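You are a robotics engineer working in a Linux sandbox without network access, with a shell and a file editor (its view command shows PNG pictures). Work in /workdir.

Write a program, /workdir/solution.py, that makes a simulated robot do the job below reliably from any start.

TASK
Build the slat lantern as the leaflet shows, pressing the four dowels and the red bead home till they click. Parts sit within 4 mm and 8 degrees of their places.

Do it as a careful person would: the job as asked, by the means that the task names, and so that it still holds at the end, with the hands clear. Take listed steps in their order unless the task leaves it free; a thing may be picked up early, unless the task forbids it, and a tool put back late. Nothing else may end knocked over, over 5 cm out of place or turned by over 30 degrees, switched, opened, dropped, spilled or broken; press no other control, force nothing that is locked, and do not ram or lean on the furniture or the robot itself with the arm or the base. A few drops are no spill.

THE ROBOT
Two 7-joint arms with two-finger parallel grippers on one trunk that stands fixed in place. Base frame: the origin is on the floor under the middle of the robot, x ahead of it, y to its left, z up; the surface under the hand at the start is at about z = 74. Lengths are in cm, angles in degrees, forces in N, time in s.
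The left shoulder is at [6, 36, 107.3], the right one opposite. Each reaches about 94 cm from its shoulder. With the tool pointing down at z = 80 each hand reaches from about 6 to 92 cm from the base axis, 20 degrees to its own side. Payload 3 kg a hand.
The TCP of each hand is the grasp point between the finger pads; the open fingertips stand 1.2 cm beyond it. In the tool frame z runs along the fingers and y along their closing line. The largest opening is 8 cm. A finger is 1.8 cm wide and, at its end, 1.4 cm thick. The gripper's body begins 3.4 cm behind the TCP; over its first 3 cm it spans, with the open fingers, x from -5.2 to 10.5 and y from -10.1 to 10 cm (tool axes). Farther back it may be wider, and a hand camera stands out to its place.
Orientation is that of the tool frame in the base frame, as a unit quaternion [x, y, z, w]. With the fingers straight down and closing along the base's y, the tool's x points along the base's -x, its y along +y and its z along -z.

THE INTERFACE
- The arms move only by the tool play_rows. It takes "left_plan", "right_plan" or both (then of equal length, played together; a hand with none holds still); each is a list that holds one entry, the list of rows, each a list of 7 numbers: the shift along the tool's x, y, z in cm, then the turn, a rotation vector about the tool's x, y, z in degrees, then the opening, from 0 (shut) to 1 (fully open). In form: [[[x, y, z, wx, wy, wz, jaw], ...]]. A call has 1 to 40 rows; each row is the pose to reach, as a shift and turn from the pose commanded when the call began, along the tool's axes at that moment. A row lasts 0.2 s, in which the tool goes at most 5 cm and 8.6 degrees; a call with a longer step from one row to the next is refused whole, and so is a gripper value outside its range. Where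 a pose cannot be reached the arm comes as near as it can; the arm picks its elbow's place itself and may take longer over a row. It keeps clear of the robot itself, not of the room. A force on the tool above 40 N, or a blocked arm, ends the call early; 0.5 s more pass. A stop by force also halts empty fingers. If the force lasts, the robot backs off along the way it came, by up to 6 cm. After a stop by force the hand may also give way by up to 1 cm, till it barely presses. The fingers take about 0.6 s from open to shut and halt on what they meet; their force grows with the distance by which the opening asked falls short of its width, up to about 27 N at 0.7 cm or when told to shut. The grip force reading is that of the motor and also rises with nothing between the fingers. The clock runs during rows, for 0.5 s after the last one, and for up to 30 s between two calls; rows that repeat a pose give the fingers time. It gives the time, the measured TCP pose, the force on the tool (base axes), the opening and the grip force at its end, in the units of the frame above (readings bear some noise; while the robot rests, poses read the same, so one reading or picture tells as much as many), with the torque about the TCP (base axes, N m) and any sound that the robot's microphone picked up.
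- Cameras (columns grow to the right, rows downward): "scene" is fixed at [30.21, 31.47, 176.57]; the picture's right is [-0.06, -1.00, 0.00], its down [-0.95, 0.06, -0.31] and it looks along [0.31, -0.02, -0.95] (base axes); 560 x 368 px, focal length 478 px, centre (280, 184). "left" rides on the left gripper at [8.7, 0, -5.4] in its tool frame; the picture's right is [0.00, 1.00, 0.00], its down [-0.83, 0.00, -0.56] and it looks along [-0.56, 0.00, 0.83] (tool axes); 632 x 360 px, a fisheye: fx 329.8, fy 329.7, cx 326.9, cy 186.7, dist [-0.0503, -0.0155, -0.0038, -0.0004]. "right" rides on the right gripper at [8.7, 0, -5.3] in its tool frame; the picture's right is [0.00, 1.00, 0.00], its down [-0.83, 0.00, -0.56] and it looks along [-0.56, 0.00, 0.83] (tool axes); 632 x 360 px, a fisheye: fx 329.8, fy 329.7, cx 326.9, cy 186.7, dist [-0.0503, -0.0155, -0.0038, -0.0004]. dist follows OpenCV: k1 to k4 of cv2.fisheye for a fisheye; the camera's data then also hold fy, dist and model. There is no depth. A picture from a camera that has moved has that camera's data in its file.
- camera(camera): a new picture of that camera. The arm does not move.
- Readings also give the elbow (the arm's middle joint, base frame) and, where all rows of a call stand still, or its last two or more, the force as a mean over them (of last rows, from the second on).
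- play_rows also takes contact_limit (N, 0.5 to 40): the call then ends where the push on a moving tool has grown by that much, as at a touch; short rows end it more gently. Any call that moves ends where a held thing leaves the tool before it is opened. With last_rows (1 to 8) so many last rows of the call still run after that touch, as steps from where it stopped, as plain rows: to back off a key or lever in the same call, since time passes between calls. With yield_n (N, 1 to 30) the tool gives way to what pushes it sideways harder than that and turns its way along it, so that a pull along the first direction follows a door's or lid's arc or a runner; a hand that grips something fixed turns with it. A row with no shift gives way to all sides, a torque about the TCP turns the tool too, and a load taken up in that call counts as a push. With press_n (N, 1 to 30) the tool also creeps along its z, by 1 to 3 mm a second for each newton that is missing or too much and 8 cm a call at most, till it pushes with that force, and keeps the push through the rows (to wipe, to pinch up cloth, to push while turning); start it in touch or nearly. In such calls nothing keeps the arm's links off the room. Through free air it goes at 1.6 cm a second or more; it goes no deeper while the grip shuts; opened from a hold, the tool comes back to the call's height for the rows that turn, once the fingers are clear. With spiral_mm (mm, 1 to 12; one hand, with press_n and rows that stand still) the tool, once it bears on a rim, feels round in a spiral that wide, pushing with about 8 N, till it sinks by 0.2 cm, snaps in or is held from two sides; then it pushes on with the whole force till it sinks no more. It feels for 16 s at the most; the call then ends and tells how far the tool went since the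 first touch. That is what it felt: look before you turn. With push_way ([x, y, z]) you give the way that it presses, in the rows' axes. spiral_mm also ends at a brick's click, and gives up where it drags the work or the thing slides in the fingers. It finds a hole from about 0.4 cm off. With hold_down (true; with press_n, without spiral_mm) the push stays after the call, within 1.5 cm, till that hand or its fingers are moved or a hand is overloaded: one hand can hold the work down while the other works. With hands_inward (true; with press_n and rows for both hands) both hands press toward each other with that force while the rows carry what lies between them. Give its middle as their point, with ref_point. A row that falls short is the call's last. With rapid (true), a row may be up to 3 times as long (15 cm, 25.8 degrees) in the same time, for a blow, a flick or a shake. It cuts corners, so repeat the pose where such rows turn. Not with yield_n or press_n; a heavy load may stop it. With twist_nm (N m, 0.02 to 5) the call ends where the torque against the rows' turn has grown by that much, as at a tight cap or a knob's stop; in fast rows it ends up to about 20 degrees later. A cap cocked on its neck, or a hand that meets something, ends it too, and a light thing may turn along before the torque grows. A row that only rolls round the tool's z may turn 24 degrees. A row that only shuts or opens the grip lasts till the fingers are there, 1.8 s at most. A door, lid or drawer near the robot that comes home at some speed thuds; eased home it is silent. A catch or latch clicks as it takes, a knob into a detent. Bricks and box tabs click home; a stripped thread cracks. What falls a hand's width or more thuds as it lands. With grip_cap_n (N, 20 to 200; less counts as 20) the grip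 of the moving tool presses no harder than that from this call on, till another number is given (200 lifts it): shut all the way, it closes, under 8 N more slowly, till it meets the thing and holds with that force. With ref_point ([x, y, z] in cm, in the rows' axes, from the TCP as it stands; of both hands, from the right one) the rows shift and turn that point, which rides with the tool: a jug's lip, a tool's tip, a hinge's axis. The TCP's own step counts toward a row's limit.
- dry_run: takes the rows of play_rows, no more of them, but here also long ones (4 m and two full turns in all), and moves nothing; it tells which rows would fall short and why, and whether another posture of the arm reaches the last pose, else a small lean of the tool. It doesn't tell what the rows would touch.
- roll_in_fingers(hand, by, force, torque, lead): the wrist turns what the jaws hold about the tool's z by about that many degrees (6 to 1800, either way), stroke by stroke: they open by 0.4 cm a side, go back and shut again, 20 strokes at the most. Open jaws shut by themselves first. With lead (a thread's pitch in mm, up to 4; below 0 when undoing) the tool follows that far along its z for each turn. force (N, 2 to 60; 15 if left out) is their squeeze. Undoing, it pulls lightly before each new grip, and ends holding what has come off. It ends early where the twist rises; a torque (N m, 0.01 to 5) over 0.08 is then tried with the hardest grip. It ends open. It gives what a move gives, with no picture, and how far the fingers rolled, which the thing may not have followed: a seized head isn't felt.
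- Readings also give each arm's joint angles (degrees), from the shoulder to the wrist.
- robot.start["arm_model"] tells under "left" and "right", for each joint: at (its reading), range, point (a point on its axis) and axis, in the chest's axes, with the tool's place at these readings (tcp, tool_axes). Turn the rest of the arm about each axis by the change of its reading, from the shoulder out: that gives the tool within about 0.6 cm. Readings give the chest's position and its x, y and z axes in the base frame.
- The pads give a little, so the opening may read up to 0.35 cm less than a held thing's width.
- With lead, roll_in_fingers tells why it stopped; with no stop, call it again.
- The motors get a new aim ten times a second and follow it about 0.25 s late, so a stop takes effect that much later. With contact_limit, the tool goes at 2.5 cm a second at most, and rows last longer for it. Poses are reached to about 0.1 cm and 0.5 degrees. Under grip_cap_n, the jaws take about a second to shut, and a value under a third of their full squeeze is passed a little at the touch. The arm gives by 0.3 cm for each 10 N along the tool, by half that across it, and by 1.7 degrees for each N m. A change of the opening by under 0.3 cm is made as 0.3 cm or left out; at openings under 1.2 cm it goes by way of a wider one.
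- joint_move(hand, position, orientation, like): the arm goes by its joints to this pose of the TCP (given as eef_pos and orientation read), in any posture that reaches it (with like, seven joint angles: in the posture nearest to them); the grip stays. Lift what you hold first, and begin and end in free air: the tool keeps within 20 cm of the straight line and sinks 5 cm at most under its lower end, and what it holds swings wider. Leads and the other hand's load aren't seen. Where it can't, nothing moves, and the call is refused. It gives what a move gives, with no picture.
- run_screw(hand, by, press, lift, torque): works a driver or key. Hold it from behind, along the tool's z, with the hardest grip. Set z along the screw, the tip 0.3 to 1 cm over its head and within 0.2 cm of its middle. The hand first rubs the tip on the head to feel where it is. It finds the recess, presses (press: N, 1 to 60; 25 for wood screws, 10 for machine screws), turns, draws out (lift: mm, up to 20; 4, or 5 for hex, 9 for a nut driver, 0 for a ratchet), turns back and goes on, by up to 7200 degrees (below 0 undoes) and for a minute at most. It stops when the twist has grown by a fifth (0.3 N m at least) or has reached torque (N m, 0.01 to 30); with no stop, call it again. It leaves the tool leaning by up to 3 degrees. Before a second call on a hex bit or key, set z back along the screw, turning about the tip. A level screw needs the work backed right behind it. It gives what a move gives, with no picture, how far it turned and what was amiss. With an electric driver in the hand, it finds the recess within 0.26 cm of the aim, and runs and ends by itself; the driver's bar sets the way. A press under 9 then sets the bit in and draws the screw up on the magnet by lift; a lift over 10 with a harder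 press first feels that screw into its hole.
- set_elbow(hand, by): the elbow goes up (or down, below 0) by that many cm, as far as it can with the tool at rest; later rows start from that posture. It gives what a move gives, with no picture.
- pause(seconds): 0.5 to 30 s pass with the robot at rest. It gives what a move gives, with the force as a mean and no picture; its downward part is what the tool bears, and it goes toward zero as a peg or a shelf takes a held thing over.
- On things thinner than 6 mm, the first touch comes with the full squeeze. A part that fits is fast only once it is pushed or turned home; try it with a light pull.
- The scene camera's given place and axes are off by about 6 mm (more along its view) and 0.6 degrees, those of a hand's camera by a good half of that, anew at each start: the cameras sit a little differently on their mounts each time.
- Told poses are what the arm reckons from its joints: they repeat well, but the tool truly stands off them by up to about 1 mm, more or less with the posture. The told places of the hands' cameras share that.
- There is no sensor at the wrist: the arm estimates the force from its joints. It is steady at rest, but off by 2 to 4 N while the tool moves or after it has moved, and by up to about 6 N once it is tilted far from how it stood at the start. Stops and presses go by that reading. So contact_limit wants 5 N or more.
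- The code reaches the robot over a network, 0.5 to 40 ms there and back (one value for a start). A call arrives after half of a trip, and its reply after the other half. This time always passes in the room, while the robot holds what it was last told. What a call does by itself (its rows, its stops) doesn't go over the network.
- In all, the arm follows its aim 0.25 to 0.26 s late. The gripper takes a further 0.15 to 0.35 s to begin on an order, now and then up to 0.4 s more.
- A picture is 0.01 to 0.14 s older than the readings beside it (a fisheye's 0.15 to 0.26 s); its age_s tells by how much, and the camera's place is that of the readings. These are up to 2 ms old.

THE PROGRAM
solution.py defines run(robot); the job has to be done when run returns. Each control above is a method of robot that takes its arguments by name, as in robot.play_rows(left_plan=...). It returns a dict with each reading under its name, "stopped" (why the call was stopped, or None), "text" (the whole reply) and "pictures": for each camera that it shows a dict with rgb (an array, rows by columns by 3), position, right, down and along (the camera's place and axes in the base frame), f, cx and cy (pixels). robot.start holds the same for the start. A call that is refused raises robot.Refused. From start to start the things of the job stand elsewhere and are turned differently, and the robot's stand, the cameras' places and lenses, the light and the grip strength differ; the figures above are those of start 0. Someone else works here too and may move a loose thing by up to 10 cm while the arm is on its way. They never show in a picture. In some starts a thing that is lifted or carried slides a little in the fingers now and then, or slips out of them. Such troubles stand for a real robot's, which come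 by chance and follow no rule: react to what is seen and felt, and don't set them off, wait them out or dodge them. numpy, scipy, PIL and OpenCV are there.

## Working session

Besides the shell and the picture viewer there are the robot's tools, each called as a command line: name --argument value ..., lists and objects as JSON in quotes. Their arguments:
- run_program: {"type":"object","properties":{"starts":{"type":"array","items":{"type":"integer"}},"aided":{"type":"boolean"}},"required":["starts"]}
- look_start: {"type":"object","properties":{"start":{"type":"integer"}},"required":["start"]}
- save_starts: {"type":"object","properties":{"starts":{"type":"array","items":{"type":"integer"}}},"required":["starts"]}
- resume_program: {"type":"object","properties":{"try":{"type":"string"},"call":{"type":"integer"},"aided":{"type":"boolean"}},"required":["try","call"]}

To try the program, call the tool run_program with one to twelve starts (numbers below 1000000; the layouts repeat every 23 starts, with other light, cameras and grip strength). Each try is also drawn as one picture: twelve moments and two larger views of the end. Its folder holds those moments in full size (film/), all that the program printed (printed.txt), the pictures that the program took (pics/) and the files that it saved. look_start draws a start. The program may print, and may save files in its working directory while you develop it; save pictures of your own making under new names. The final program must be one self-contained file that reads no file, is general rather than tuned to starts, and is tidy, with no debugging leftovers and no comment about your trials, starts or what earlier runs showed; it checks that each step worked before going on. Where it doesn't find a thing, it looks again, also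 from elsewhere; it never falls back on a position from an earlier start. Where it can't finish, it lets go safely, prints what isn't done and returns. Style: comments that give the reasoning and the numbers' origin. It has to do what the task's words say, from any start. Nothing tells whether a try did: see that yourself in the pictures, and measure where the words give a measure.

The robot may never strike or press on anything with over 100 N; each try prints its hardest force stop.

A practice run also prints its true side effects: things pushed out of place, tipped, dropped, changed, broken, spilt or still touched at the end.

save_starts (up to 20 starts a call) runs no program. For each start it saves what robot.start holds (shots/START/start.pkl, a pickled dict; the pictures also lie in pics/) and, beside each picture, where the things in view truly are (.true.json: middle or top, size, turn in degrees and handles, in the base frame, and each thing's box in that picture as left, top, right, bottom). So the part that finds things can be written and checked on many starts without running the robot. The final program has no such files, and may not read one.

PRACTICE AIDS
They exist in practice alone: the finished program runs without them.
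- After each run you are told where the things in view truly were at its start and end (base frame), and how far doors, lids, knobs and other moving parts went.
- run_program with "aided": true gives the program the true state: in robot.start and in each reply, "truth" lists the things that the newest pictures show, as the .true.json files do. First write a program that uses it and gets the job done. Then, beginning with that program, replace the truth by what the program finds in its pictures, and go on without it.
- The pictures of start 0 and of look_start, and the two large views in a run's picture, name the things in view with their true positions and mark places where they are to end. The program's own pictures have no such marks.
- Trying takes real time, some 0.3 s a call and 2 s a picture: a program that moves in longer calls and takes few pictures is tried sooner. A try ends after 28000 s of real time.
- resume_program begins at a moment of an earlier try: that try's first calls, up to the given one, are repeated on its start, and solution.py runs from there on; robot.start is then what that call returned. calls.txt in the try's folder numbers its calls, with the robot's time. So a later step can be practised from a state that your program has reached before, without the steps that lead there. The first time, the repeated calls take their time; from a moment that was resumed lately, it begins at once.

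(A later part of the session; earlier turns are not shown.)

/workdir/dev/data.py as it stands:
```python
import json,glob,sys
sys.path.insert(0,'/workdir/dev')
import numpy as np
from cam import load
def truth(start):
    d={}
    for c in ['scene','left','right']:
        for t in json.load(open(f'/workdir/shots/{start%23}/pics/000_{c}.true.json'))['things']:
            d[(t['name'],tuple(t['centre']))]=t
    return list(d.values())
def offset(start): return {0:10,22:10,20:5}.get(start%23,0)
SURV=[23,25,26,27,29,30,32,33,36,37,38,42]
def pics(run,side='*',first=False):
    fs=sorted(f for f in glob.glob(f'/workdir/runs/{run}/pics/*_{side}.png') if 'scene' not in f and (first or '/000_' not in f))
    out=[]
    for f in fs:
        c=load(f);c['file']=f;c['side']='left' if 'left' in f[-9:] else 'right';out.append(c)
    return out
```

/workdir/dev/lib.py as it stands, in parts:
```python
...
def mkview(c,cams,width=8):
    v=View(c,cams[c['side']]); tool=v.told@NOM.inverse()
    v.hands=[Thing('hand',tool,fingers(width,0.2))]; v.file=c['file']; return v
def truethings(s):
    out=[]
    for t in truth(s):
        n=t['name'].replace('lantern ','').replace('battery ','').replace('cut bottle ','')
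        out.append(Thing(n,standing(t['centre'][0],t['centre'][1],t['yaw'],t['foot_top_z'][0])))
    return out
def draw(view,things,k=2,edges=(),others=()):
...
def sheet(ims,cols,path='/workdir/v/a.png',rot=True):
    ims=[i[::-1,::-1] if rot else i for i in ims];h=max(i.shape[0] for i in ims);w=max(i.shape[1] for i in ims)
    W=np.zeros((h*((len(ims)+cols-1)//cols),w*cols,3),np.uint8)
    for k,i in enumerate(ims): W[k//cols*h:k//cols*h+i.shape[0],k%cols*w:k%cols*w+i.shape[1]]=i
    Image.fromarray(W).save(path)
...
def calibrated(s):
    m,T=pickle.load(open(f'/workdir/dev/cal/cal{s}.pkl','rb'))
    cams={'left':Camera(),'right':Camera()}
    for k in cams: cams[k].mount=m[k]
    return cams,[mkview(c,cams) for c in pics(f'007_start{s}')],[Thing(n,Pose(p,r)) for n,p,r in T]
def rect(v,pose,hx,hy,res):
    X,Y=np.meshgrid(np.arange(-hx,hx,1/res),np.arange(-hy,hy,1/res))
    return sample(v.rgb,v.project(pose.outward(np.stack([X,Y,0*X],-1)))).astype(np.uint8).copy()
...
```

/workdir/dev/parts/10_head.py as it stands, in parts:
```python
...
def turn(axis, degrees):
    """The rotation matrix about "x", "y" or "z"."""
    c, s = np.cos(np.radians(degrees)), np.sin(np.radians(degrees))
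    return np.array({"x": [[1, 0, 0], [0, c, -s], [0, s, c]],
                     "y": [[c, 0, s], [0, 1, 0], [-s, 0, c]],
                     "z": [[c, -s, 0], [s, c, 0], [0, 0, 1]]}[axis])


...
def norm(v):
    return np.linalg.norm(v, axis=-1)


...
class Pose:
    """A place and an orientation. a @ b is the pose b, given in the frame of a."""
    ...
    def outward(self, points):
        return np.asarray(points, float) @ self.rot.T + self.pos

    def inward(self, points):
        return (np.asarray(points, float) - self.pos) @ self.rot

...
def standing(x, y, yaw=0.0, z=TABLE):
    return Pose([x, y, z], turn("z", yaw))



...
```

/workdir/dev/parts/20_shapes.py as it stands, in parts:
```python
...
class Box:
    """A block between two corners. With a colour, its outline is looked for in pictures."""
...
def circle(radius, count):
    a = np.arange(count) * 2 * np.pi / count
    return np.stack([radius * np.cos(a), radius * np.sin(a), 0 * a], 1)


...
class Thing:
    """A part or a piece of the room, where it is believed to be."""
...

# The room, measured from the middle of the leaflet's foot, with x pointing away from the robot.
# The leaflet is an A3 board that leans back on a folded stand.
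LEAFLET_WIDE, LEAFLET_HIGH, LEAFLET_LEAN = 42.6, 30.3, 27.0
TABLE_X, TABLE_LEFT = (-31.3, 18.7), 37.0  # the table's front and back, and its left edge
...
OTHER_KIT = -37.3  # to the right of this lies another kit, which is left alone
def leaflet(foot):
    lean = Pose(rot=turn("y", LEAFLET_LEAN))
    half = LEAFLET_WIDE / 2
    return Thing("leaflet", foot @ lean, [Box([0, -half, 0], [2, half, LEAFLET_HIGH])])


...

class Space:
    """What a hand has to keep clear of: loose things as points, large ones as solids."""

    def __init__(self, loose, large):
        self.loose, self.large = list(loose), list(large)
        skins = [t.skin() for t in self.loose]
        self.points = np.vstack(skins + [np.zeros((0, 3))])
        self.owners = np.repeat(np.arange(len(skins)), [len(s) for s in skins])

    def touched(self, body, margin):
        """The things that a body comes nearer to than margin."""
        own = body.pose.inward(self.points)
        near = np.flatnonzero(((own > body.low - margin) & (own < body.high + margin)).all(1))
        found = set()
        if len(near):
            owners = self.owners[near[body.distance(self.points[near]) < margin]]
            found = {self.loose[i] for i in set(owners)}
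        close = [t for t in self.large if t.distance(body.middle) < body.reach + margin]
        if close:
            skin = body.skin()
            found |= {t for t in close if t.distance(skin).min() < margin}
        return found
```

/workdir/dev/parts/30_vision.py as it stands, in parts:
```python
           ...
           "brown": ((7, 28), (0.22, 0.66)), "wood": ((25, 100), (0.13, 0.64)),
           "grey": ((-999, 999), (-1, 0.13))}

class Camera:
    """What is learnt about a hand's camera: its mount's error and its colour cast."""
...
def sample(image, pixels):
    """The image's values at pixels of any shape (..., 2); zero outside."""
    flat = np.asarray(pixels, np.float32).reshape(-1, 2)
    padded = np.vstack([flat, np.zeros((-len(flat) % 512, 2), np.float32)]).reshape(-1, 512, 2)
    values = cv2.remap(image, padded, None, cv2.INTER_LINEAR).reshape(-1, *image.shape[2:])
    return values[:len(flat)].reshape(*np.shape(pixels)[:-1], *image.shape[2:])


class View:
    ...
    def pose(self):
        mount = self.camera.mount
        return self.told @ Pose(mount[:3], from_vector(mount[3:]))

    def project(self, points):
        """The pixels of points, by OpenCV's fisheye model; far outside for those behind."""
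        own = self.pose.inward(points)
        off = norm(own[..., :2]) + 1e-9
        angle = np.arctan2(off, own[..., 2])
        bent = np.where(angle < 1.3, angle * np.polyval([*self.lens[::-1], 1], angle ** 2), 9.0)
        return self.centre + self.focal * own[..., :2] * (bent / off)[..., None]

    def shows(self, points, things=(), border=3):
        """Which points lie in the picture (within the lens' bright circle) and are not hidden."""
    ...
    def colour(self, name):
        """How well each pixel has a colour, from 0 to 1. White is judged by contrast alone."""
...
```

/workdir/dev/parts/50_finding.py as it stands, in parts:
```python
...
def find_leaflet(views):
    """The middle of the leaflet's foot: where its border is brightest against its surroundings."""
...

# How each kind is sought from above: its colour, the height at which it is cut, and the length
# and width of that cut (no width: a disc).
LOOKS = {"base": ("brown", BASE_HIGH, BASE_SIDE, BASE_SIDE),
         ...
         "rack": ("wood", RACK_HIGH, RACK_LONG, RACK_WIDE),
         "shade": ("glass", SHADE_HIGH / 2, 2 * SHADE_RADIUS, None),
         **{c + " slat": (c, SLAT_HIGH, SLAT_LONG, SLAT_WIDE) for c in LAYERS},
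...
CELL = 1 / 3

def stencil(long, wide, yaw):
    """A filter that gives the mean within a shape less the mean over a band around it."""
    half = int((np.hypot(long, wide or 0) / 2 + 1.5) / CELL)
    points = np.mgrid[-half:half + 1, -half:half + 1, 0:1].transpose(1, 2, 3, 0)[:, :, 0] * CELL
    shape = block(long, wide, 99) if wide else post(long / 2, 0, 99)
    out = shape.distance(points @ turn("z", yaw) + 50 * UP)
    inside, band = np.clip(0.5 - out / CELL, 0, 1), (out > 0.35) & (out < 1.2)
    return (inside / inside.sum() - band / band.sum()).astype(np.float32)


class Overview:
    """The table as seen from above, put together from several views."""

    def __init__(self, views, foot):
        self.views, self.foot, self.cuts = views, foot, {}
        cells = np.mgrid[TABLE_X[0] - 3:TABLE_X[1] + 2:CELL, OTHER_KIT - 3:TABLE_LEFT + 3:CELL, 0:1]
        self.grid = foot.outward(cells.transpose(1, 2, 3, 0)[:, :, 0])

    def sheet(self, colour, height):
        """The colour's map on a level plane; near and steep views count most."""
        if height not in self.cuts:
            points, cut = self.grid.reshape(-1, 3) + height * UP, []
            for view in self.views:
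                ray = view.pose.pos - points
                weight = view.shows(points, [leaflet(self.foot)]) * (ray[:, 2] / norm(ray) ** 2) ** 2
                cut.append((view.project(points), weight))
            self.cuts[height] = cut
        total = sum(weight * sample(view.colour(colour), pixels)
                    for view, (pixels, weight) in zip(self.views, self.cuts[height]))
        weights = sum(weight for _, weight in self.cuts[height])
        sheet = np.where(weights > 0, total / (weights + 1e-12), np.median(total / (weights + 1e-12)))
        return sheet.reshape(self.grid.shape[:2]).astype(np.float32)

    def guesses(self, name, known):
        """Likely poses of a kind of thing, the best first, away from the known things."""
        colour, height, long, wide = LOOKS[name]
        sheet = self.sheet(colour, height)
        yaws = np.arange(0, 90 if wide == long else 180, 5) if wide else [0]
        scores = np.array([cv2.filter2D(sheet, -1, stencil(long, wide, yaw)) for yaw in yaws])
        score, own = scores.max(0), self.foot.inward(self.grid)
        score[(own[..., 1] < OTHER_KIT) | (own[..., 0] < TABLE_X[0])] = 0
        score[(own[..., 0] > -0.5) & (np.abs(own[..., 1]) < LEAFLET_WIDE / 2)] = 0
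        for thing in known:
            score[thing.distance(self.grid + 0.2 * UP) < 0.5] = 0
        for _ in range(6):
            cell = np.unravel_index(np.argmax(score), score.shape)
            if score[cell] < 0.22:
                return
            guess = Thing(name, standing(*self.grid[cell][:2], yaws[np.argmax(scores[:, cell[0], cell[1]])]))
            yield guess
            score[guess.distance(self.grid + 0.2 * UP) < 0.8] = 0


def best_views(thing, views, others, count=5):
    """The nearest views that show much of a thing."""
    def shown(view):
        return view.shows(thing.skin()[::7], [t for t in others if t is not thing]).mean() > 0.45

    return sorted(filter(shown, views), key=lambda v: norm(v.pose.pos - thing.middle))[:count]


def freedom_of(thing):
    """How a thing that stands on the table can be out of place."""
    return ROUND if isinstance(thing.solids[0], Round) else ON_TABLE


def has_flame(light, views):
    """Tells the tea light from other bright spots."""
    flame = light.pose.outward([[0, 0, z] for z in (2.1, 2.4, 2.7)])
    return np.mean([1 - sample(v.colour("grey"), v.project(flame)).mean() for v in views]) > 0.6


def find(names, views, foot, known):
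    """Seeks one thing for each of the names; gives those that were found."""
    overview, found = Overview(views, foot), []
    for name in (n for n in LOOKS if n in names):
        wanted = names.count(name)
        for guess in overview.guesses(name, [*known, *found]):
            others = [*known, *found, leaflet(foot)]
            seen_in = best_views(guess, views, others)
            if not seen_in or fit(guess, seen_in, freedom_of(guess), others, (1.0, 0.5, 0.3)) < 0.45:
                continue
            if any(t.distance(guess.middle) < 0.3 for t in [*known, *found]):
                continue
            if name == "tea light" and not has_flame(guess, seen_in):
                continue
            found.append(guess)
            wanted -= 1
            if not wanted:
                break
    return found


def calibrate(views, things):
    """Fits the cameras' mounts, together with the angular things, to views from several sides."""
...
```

View /workdir/v/a.png

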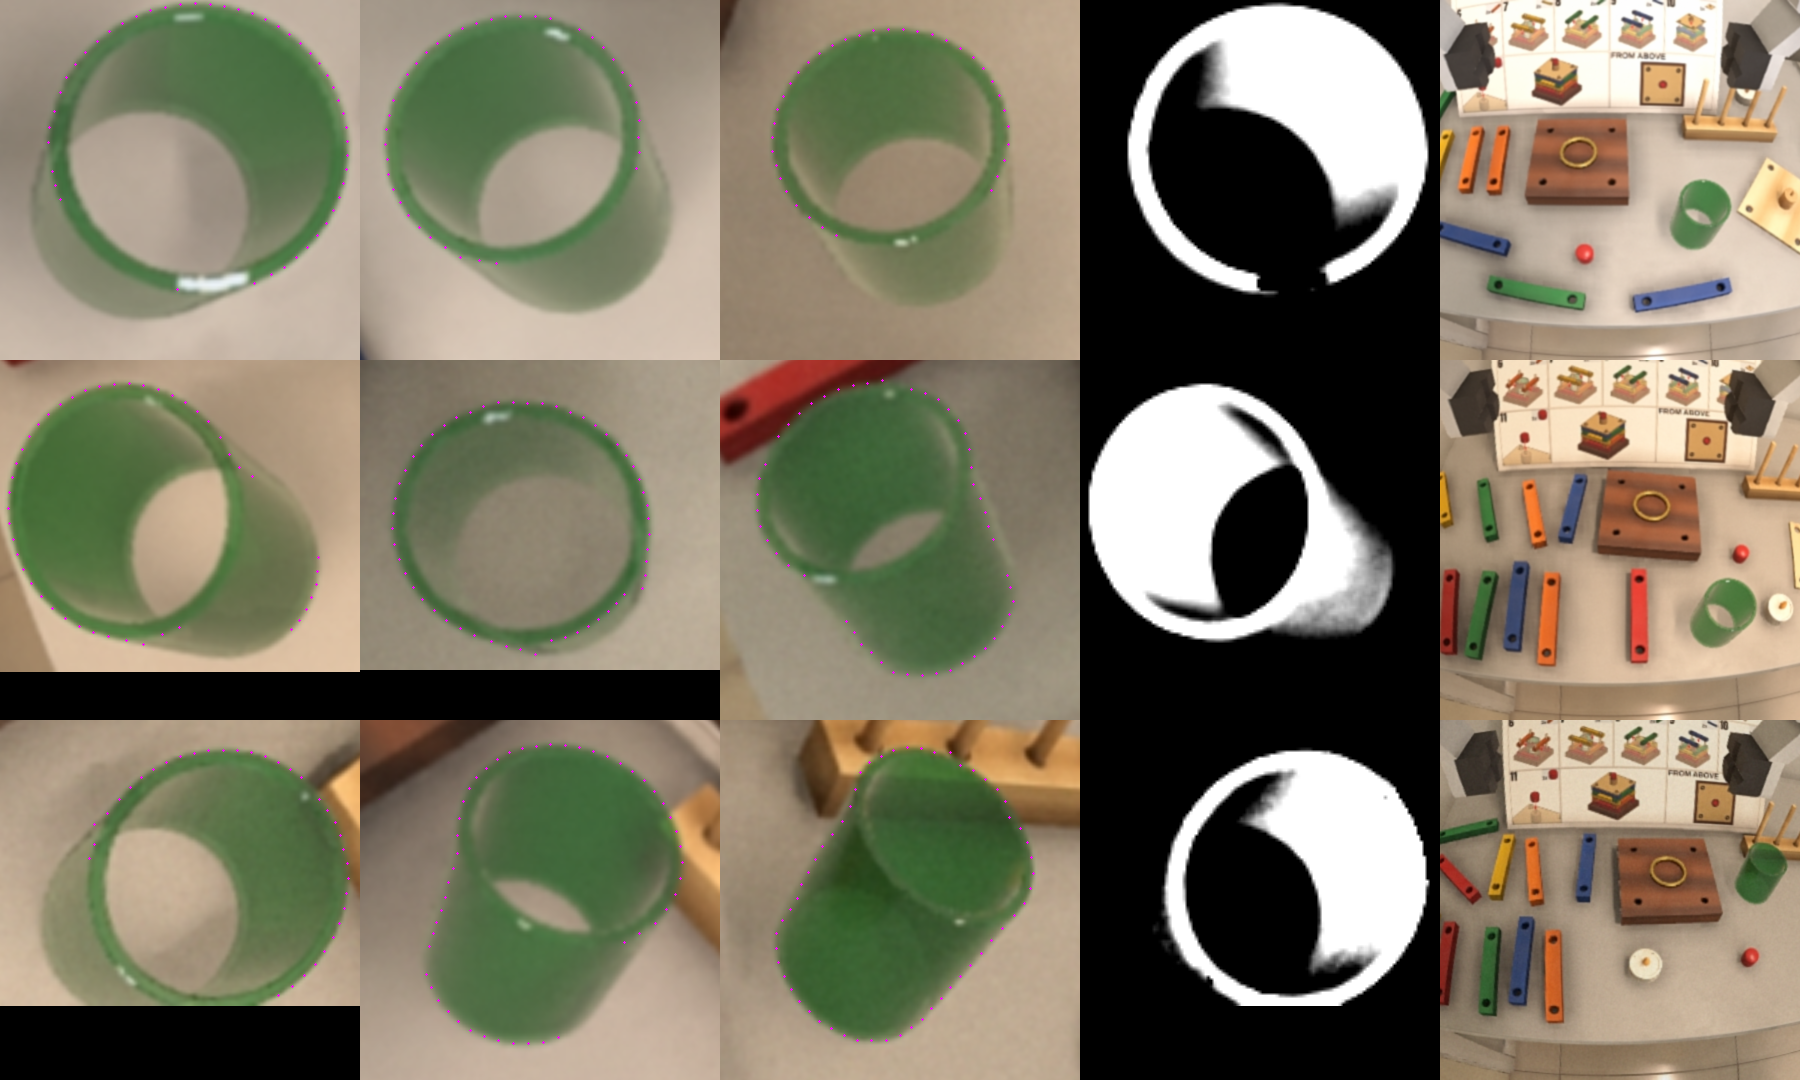

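```bash
cd /workdir && cat > /tmp/t.py <<'EOF'
import sys,time; sys.path.insert(0,'/workdir/dev')
from lib import *
ims=[]
for s in (25,26,37,42):
    cams,V,T=calibrated(s);o=offset(s)
    f=find_leaflet(V);print(s,f.pos)
    for v in (V[1],V[2],V[10]):
        im=draw(v,[leaflet(standing(83.5,15.9+o))],1)
        for P in ([[x,52+o,74] for x in range(52,102)]+[[52,y+o,74] for y in range(-30,52)]+[[102,y+o,74] for y in range(-30,52)]+list(leaflet(standing(83.5,15.9+o)).pose.outward([[0,y,z] for y in(-21.3,21.3) for z in range(0,30)]))):
            P=np.array([P],float)
            if v.shows(P)[0]: cv2.circle(im,tuple(v.project(P)[0].round().astype(int)),1,(255,0,255),-1)
        ims.append(im)
sheet(ims,3)
EOF
python3 /tmp/t.py
```

```text
25 [83.4 16.2 74. ]
26 [84.  19.2 74. ]
37 [84.  17.3 74. ]
42 [83.5 16.  74. ]
```

View /workdir/v/a.png

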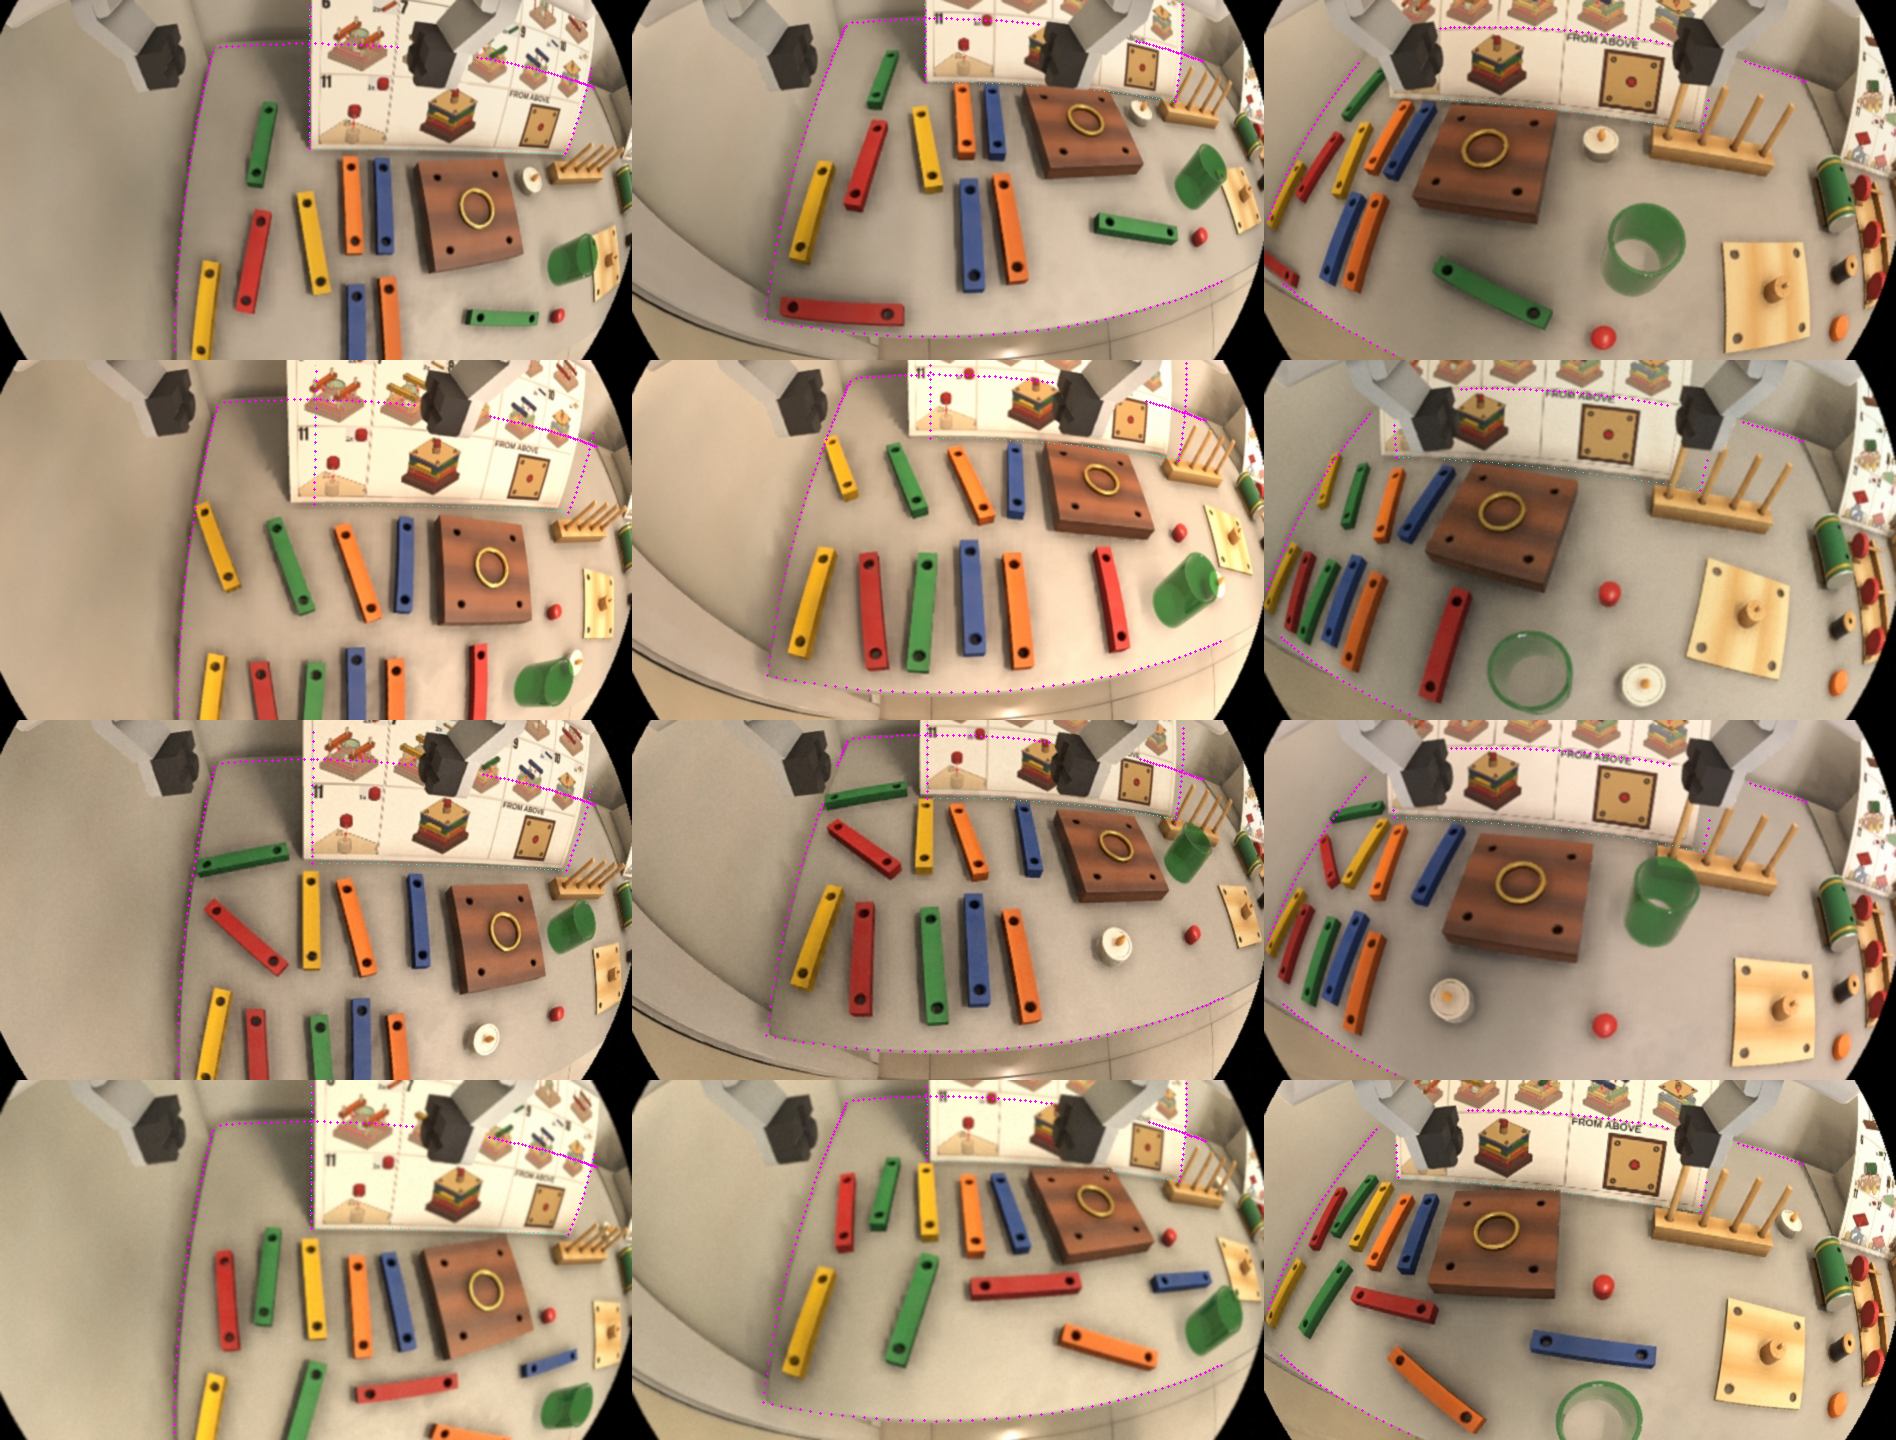

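```bash
cd /workdir && cat > /tmp/t.py <<'EOF'
import sys,time; sys.path.insert(0,'/workdir/dev')
from lib import *
ims=[]
for s in SURV:
    cams,V,T=calibrated(s);o=offset(s)
    for v in (V[0],V[1],V[2]):
        im=rect(v,standing(76,52+o),28,8,11).astype(float)
        g=im.mean(2);m=np.median(g[g>20]);ims.append(np.clip((im/m-1)*2*128+128,0,255).astype(np.uint8)[::-1])
sheet(ims[:24],3,rot=False)
EOF
python3 /tmp/t.py
```

```text
(no output)
```

View /workdir/v/a.png

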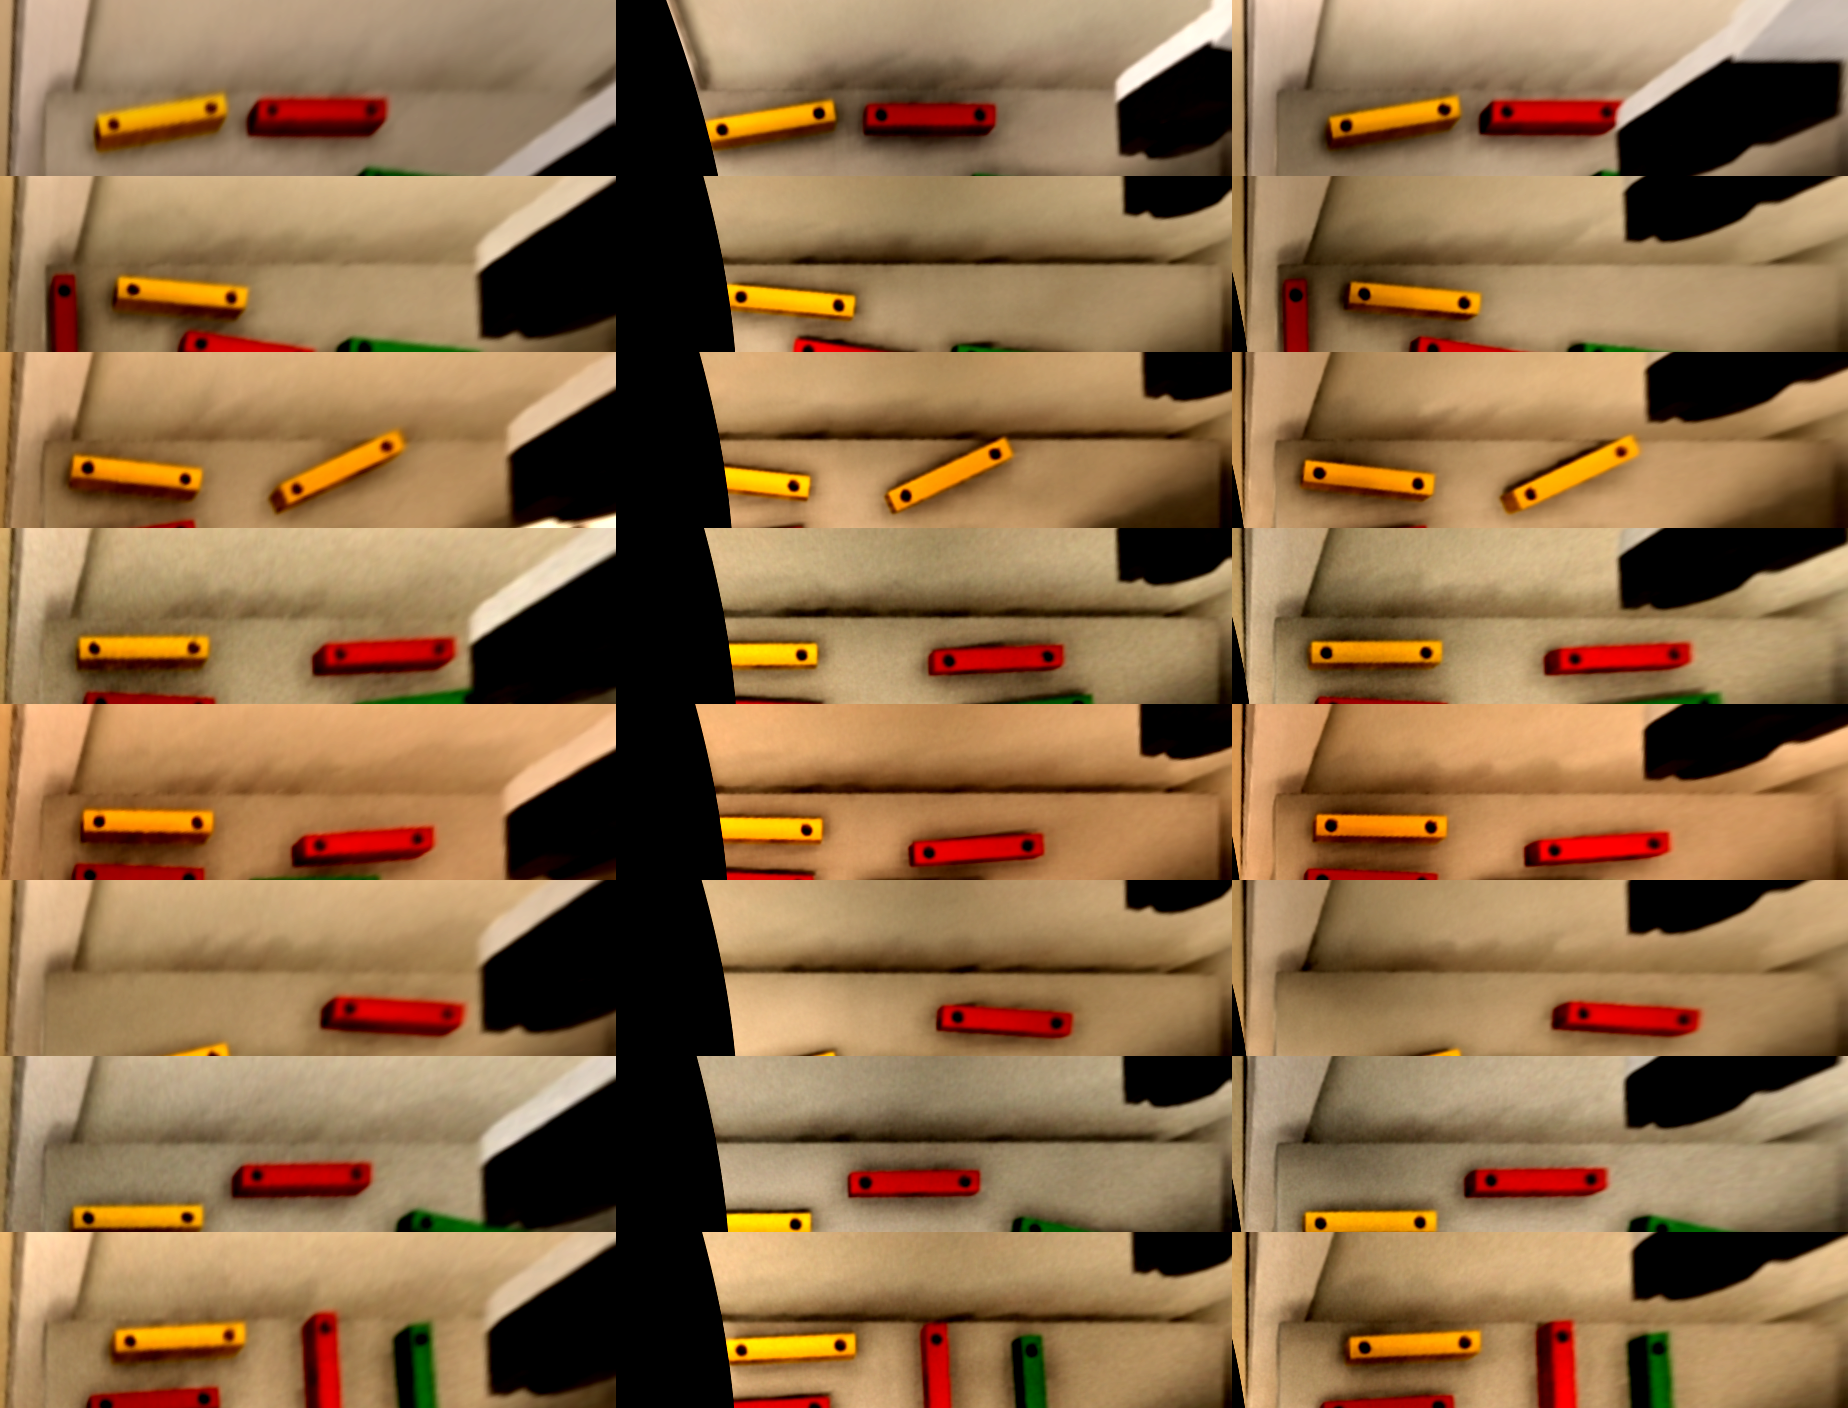

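```bash
cd /workdir && python3 - <<'EOF'
p='dev/parts/20_shapes.py';s=open(p).read()
a=s.index("# The room, measured from");b=s.index("class Space")
s=s[:a]+'''LEAFLET_WIDE, LEAFLET_HIGH, LEAFLET_LEAN = 42.6, 30.3, 27.0  # an A3 board on a folded stand
TABLE_DEEP = 50.0
OWN_WIDE = 74.3  # farther than this from the table's left edge lies another kit, which is left alone
WALL_GAP = 3.0  # between the table's left edge and the wall


def leaflet(foot):
    half = LEAFLET_WIDE / 2
    return Thing("leaflet", foot @ Pose(rot=turn("y", LEAFLET_LEAN)),
                 [Box([0, -half, 0], [2, half, LEAFLET_HIGH])])


class Room:
    """All that is not a part, from the table's near left corner and the middle of the leaflet's foot."""

    def __init__(self, corner, foot):
        def piece(name, origin, low, high):
            return Thing(name, origin, [Box(low, high)])

        self.corner, self.foot, self.leaflet = corner, foot, leaflet(foot)
        half = LEAFLET_WIDE / 2
        self.table = piece("table", corner, [-0.5, -200, -10], [100, 0.5, 0])
        self.furniture = [
            self.table, self.leaflet, leaflet(corner @ Pose([31.5, -104, 0])),
            piece("stand", foot, [1, -half, 0], [19, half, 2]),
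            piece("stand", foot, [6, -half, 0], [19, half, 11]),
            piece("stand", foot, [12, -half, 0], [19, half, 22]),
            piece("wall", corner, [-120, WALL_GAP, -80], [100, 50, 150]),
            piece("wall", corner, [TABLE_DEEP + 1, -200, -80], [100, 50, 150]),
            piece("door frame", corner, [-2.2, WALL_GAP - 1.8, -80], [3.5, WALL_GAP, 150]),
            piece("door handle", corner, [-22, WALL_GAP - 7, 25.5], [-7, WALL_GAP, 30]),
            piece("other kit", corner, [2.5, -84, 0], [17, -OWN_WIDE - 1, 4.5]),
            piece("other kit", corner, [17.5, -84, 0], [30, -OWN_WIDE, 7]),
            piece("other kit", corner, [2.5, -140, 0], [31, -82, 10])]

    def on_table(self, points, inset=0.0):
        """Which points lie over the part of the table that belongs to this job."""
        own, behind = self.corner.inward(points), self.foot.inward(points)
        return ((own[..., 0] > inset) & (own[..., 0] < TABLE_DEEP - inset)
                & (own[..., 1] < -inset) & (own[..., 1] > inset - OWN_WIDE)
                & ((behind[..., 0] < -inset) | (np.abs(behind[..., 1]) > LEAFLET_WIDE / 2 + inset)))


'''+s[b:]
open(p,'w').write(s)
p='dev/parts/50_finding.py';s=open(p).read()
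s=s.replace('''# How each kind is sought''','''def find_room(views):
    """The room, from the leaflet and from the two edges of the table that lie near it."""
    foot = find_leaflet(views)
    if foot is None:
        return None

    def edge(lines, across):
        """The line with the greatest step in brightness along most of its length."""
        steps = 0
        for view in views:
            sides = [view.project(lines + d * np.array(across)) for d in (-0.25, 0.25)]
            step = np.abs(np.subtract(*(sample(view.colour("white"), side) for side in sides)))
            seen = view.shows(lines.reshape(-1, 3), [leaflet(foot)]).reshape(step.shape)
            steps = steps + np.median(step * seen, 1)
        return lines[np.argmax(steps), 0]

    side = foot.outward(np.mgrid[-26:12:0.5, 26:48:0.1, 0:1].transpose(2, 1, 3, 0)[:, :, 0])
    front = foot.outward(np.mgrid[-38:-25:0.1, -15:25:0.5, 0:1].transpose(1, 2, 3, 0)[:, :, 0])
    return Room(standing(edge(front, [1, 0, 0])[0], edge(side, [0, 1, 0])[1]), foot)


# How each kind is sought''')
s=s.replace('''# and width of that cut (no width: a disc).''','''# and width of that cut (no width: a disc). Of the shade, which is clear, only the rim is sure to show.''')
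s=s.replace('''("glass", SHADE_HIGH / 2,''','''("glass", SHADE_HIGH,''')
s=s.replace("def stencil(long, wide, yaw):","def stencil(long, wide, yaw, hollow):")
s=s.replace('''(out > 0.35) & (out < 1.2)
''','''(out > 0.35) & (out < 1.2)
    inside *= (out > -0.35) | (not hollow)
''')
s=s.replace("stencil(long, wide, yaw)) for yaw in yaws])",'stencil(long, wide, yaw, name == "shade"))\n                           for yaw in yaws])')
s=s.replace('''    def __init__(self, views, foot):
        self.views, self.foot, self.cuts = views, foot, {}
        cells = np.mgrid[TABLE_X[0] - 3:TABLE_X[1] + 2:CELL, OTHER_KIT - 3:TABLE_LEFT + 3:CELL, 0:1]
        self.grid = foot.outward(''','''    def __init__(self, views, room):
        self.views, self.room, self.cuts = views, room, {}
        cells = np.mgrid[-3:TABLE_DEEP + 2:CELL, -OWN_WIDE - 3:3:CELL, 0:1]
        self.grid = room.corner.outward(''')
s=s.replace("[leaflet(self.foot)]","[self.room.leaflet]")
s=s.replace('''        score, own = scores.max(0), self.foot.inward(self.grid)
        score[(own[..., 1] < OTHER_KIT) | (own[..., 0] < TABLE_X[0])] = 0
        score[(own[..., 0] > -0.5) & (np.abs(own[..., 1]) < LEAFLET_WIDE / 2)] = 0
''','''        score = scores.max(0) * self.room.on_table(self.grid, 0.3)
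''')
s=s.replace('''def find(names, views, foot, known):
    """Seeks one thing for each of the names; gives those that were found."""
    overview, found = Overview(views, foot), []''','''def find(names, views, room, known=(), count=5):
    """Seeks one thing for each of the names and fits it to count views; gives those found."""
    overview, found = Overview(views, room), []''')
s=s.replace("leaflet(foot)]\n            seen_in = best_views(guess, views, others)","room.leaflet]\n            seen_in = best_views(guess, views, others, count)")
open(p,'w').write(s)
EOF
cat > /tmp/find.py <<'EOF'
import sys,time; sys.path.insert(0,'/workdir/dev')
from lib import *
NAMES=['base','roof','rack','shade','tea light','bead']+[c+' slat' for c in LAYERS]*2
for s in [int(a) for a in sys.argv[1:]]:
    cams={'left':Camera(),'right':Camera()}
    V=[mkview(c,cams) for c in pics(f'007_start{s}')]
    t0=time.time();r0=find_room(V[:1]);r1=find_room(V[:3]);t1=time.time()
    T=find([n for n in NAMES if n.split()[-1] in('base','roof','slat')],V,r1,count=1);t2=time.time()
    n0=len(T)
    calibrate(V,T);t3=time.time()
    r2=find_room(V)
    T=find(NAMES,V,r2)
    ag={t:fit(t,best_views(t,V,T),freedom_of(t),T,(0.4,0.2)) for t in T}
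    TT=truethings(s)+[Thing('rack',standing(79.5,-6.5+offset(s),90))]
    err=[]
    for t in TT:
        if t.name=='dowel':continue
        c=[q for q in T if q.name==t.name]
        e=min([norm(q.pose.pos-t.pose.pos) for q in c]+[99]);err.append(e)
        if e>.35: print('   bad',t.name,t.pose.pos,[q.pose.pos for q in c])
    print(s,r0.corner.pos[:2],r1.corner.pos[:2],r2.corner.pos[:2],r2.foot.pos[:2],n0,len(T),'err',np.mean(err).round(2),np.max(err).round(2),'minag',min(ag.values()).round(2),min(ag,key=ag.get).name,np.diff([t0,t1,t2,t3,time.time()]).round(1),flush=True)
EOF
export OMP_NUM_THREADS=1 OPENBLAS_NUM_THREADS=1; (python3 /tmp/find.py 23 25 26 27 29 30 > /tmp/o1 2>&1 &  python3 /tmp/find.py 32 33 36 37 38 42 > /tmp/o2 2>&1; wait); cat /tmp/o1 /tmp/o2
```

```text
23 [51.8 57.6] [51.8 57.6] [52. 58.] [83.5 26.2] 12 16 err 0.13 0.25 minag 0.57 shade [1.1 2.8 1.9 7.4]
25 [51.8 42.9] [51.9 52.1] [52.  51.9] [83.4 16.2] 12 16 err 0.11 0.19 minag 0.71 shade [0.8 2.2 2.3 7.3]
26 [52.1 51.7] [52.1 51.8] [51.9 51.9] [84.  19.2] 12 16 err 0.16 0.26 minag 0.75 shade [0.9 2.4 2.4 8. ]
   bad red slat [82.1 47.7 74. ] [array([61.052, 43.031, 74.   ]), array([80.887, 47.724, 74.   ])]
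   bad yellow slat [60.7 48.  74. ] [array([75.549, 36.232, 74.   ]), array([57.375, 48.072, 74.   ])]
27 [51.3 46.7] [51.3 46.7] [51.8 47. ] [83.2 16. ] 11 16 err 0.46 3.33 minag 0.57 yellow slat [0.9 2.5 1.5 7.7]
29 [52.3 48. ] [52.3 51.6] [51.9 51.8] [83.4 16.1] 12 16 err 0.09 0.16 minag 0.78 rack [0.9 2.5 2.5 8.5]
30 [51.5 51.2] [51.5 51.6] [51.8 51.5] [83.4 15.9] 12 16 err 0.28 0.35 minag 0.64 shade [0.9 2.9 3.1 7.4]
32 [52.3 42.9] [52.3 52. ] [52. 52.] [83.5 16.2] 12 16 err 0.17 0.32 minag 0.74 rack [1.1 2.6 2.4 7.8]
33 [52.4 51.7] [52.4 51.6] [52.1 51.7] [83.6 15.9] 12 16 err 0.16 0.24 minag 0.72 shade [0.8 2.7 2.3 7.4]
36 [51.7 46.8] [51.7 51.5] [52.  51.6] [83.4 15.8] 12 16 err 0.19 0.26 minag 0.58 shade [0.9 2.4 2.2 7.4]
37 [52.3 51.5] [52.4 51.5] [52.  51.7] [84.1 17.2] 12 16 err 0.13 0.2 minag 0.75 rack [0.9 2.4 2.1 7.3]
   bad red slat [64.4 43.6 74. ] [array([61.407, 43.24 , 74.   ])]
   bad red slat [77.4 48.1 74. ] [array([61.407, 43.24 , 74.   ])]
   bad yellow slat [63.4 48.  74. ] [array([75.724, 38.642, 74.   ]), array([82.118, 37.511, 74.   ])]
38 [52. 47.] [52.  51.6] [52.  42.4] [83.6 16.2] 12 15 err 2.44 16.71 minag 0.29 yellow slat [0.9 2.5 2.1 9.1]
42 [51.5 46.5] [51.5 51.7] [52.  51.7] [83.4 16. ] 12 16 err 0.11 0.2 minag 0.7 shade [0.9 2.3 2.4 7.8]
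```

```bash
cd /workdir && python3 - <<'EOF'
p='dev/parts/50_finding.py';s=open(p).read()
a=s.index("    def edge(lines, across):");b=s.index("    side = foot.outward")
s=s[:a]+'''    def edge(lines, across):
        """The line along which the brightness steps most steadily, away from coloured things."""
        steps = 0
        for view in views:
            sides = [view.project(lines + d * np.array(across)) for d in (-0.25, 0.25, -0.9, 0.9)]
            step = np.subtract(*(sample(view.colour("white"), side) for side in sides[:2]))
            step *= np.min([sample(view.colour("dull"), side) for side in sides], 0)
            step *= view.shows(lines.reshape(-1, 3), [leaflet(foot)], 8).reshape(step.shape)
            steps = steps + np.abs(np.clip(step, -0.1, 0.1).mean(1)) + np.abs(np.median(step, 1))
        return lines[np.argmax(steps), 0]

'''+s[b:]
s=s.replace("np.mgrid[-26:12:0.5, 26:48:0.1","np.mgrid[-26:16:0.5, 28:44:0.1")
s=s.replace('''[1 - sample(v.colour("grey"), v.project(flame)).mean() for v in views]) > 0.6''','''[sample(v.colour("dull"), v.project(flame)).mean() for v in views]) < 0.5''')
open(p,'w').write(s)
p='dev/parts/30_vision.py';s=open(p).read()
s=s.replace('"grey": ((-999, 999), (-1, 0.13))','"dull": ((-999, 999), (-1, 0.25))')
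open(p,'w').write(s)
EOF
cat > /tmp/t.py <<'EOF'
import sys,time; sys.path.insert(0,'/workdir/dev')
from lib import *
for s in SURV:
    cams,V,T=calibrated(s);o=offset(s)
    print(s,[find_room(v).corner.pos[:2]-[0,o] for v in (V[:1],V[1:2],V[2:3],V[:3],V)])
EOF
python3 /tmp/t.py
```

```text
23 [array([51.9, 53.1]), array([57.9, 53.2]), array([52. , 53.1]), array([51.9, 53.1]), array([52. , 53.5])]
25 [array([52. , 51.8]), array([57.7, 51.9]), array([52. , 51.8]), array([52. , 51.9]), array([52. , 51.9])]
26 [array([51.9, 51.8]), array([57.7, 52. ]), array([51.8, 51.8]), array([51.9, 51.9]), array([51.9, 51.9])]
27 [array([51.7, 53.4]), array([57.3, 51.8]), array([51.7, 51.7]), array([51.7, 51.8]), array([51.8, 51.8])]
29 [array([51.8, 51.6]), array([57.9, 51.8]), array([51.8, 51.7]), array([51.8, 51.8]), array([51.9, 51.8])]
30 [array([51.7, 51.5]), array([57.5, 51.4]), array([51.8, 51.5]), array([51.8, 51.5]), array([51.8, 51.4])]
32 [array([51.9, 51.9]), array([54. , 52.1]), array([52. , 51.9]), array([51.9, 52. ]), array([52., 52.])]
33 [array([52.2, 53.8]), array([57. , 51.7]), array([52.1, 51.6]), array([52.1, 51.7]), array([52.1, 51.7])]
36 [array([52. , 54.2]), array([55.5, 51.7]), array([52. , 51.5]), array([52. , 51.7]), array([52. , 51.6])]
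37 [array([51.9, 51.5]), array([58.3, 51.8]), array([52. , 51.6]), array([52. , 51.7]), array([52. , 51.7])]
38 [array([51.9, 51.6]), array([58.5, 51.9]), array([51.9, 51.7]), array([52. , 51.8]), array([52. , 51.8])]
42 [array([52. , 51.4]), array([58.1, 51.6]), array([52. , 51.5]), array([52. , 51.6]), array([52. , 51.6])]
```

```bash
cd /workdir && python3 - <<'EOF'
p='dev/parts/50_finding.py';s=open(p).read()
s=s.replace('''            step = np.subtract(*(sample(view.colour("white"), side) for side in sides[:2]))
''','''            white = [sample(view.colour("white"), side) for side in sides]
            step = white[0] - white[1] - (white[2] - white[3]) * 0.25 / 0.9  # less a shadow's even slope
''')
open(p,'w').write(s)
EOF
python3 /tmp/t.py
```

```text
23 [array([51.9, 51.5]), array([57.3, 51.7]), array([52. , 51.8]), array([52. , 51.7]), array([52. , 51.7])]
25 [array([52. , 51.8]), array([57.5, 51.9]), array([52. , 51.8]), array([52. , 51.9]), array([52. , 51.9])]
26 [array([51.9, 51.8]), array([58.7, 52. ]), array([51.8, 51.8]), array([51.9, 51.9]), array([51.9, 51.9])]
27 [array([51.7, 51.6]), array([55. , 51.8]), array([51.7, 51.7]), array([51.7, 51.8]), array([51.8, 51.8])]
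29 [array([51.8, 51.7]), array([57.9, 51.8]), array([51.8, 51.7]), array([51.8, 51.8]), array([51.9, 51.8])]
30 [array([51.7, 51.4]), array([57.1, 51.5]), array([51.8, 51.5]), array([51.8, 51.5]), array([51.8, 51.5])]
32 [array([51.9, 51.9]), array([57.8, 52.1]), array([51.9, 52. ]), array([51.9, 52.1]), array([52. , 52.1])]
33 [array([52.2, 51.9]), array([57.4, 51.7]), array([52.1, 51.6]), array([52.1, 51.7]), array([52.2, 51.7])]
36 [array([52. , 51.6]), array([58.5, 51.7]), array([52. , 51.5]), array([52. , 51.7]), array([52. , 51.7])]
37 [array([51.9, 51.6]), array([58.9, 51.8]), array([52. , 51.6]), array([52. , 51.7]), array([52. , 51.7])]
38 [array([51.9, 51.6]), array([58.3, 51.9]), array([52. , 51.7]), array([52. , 51.8]), array([52. , 51.8])]
42 [array([52. , 51.5]), array([57.2, 51.7]), array([52. , 51.5]), array([52. , 51.6]), array([52. , 51.6])]
```

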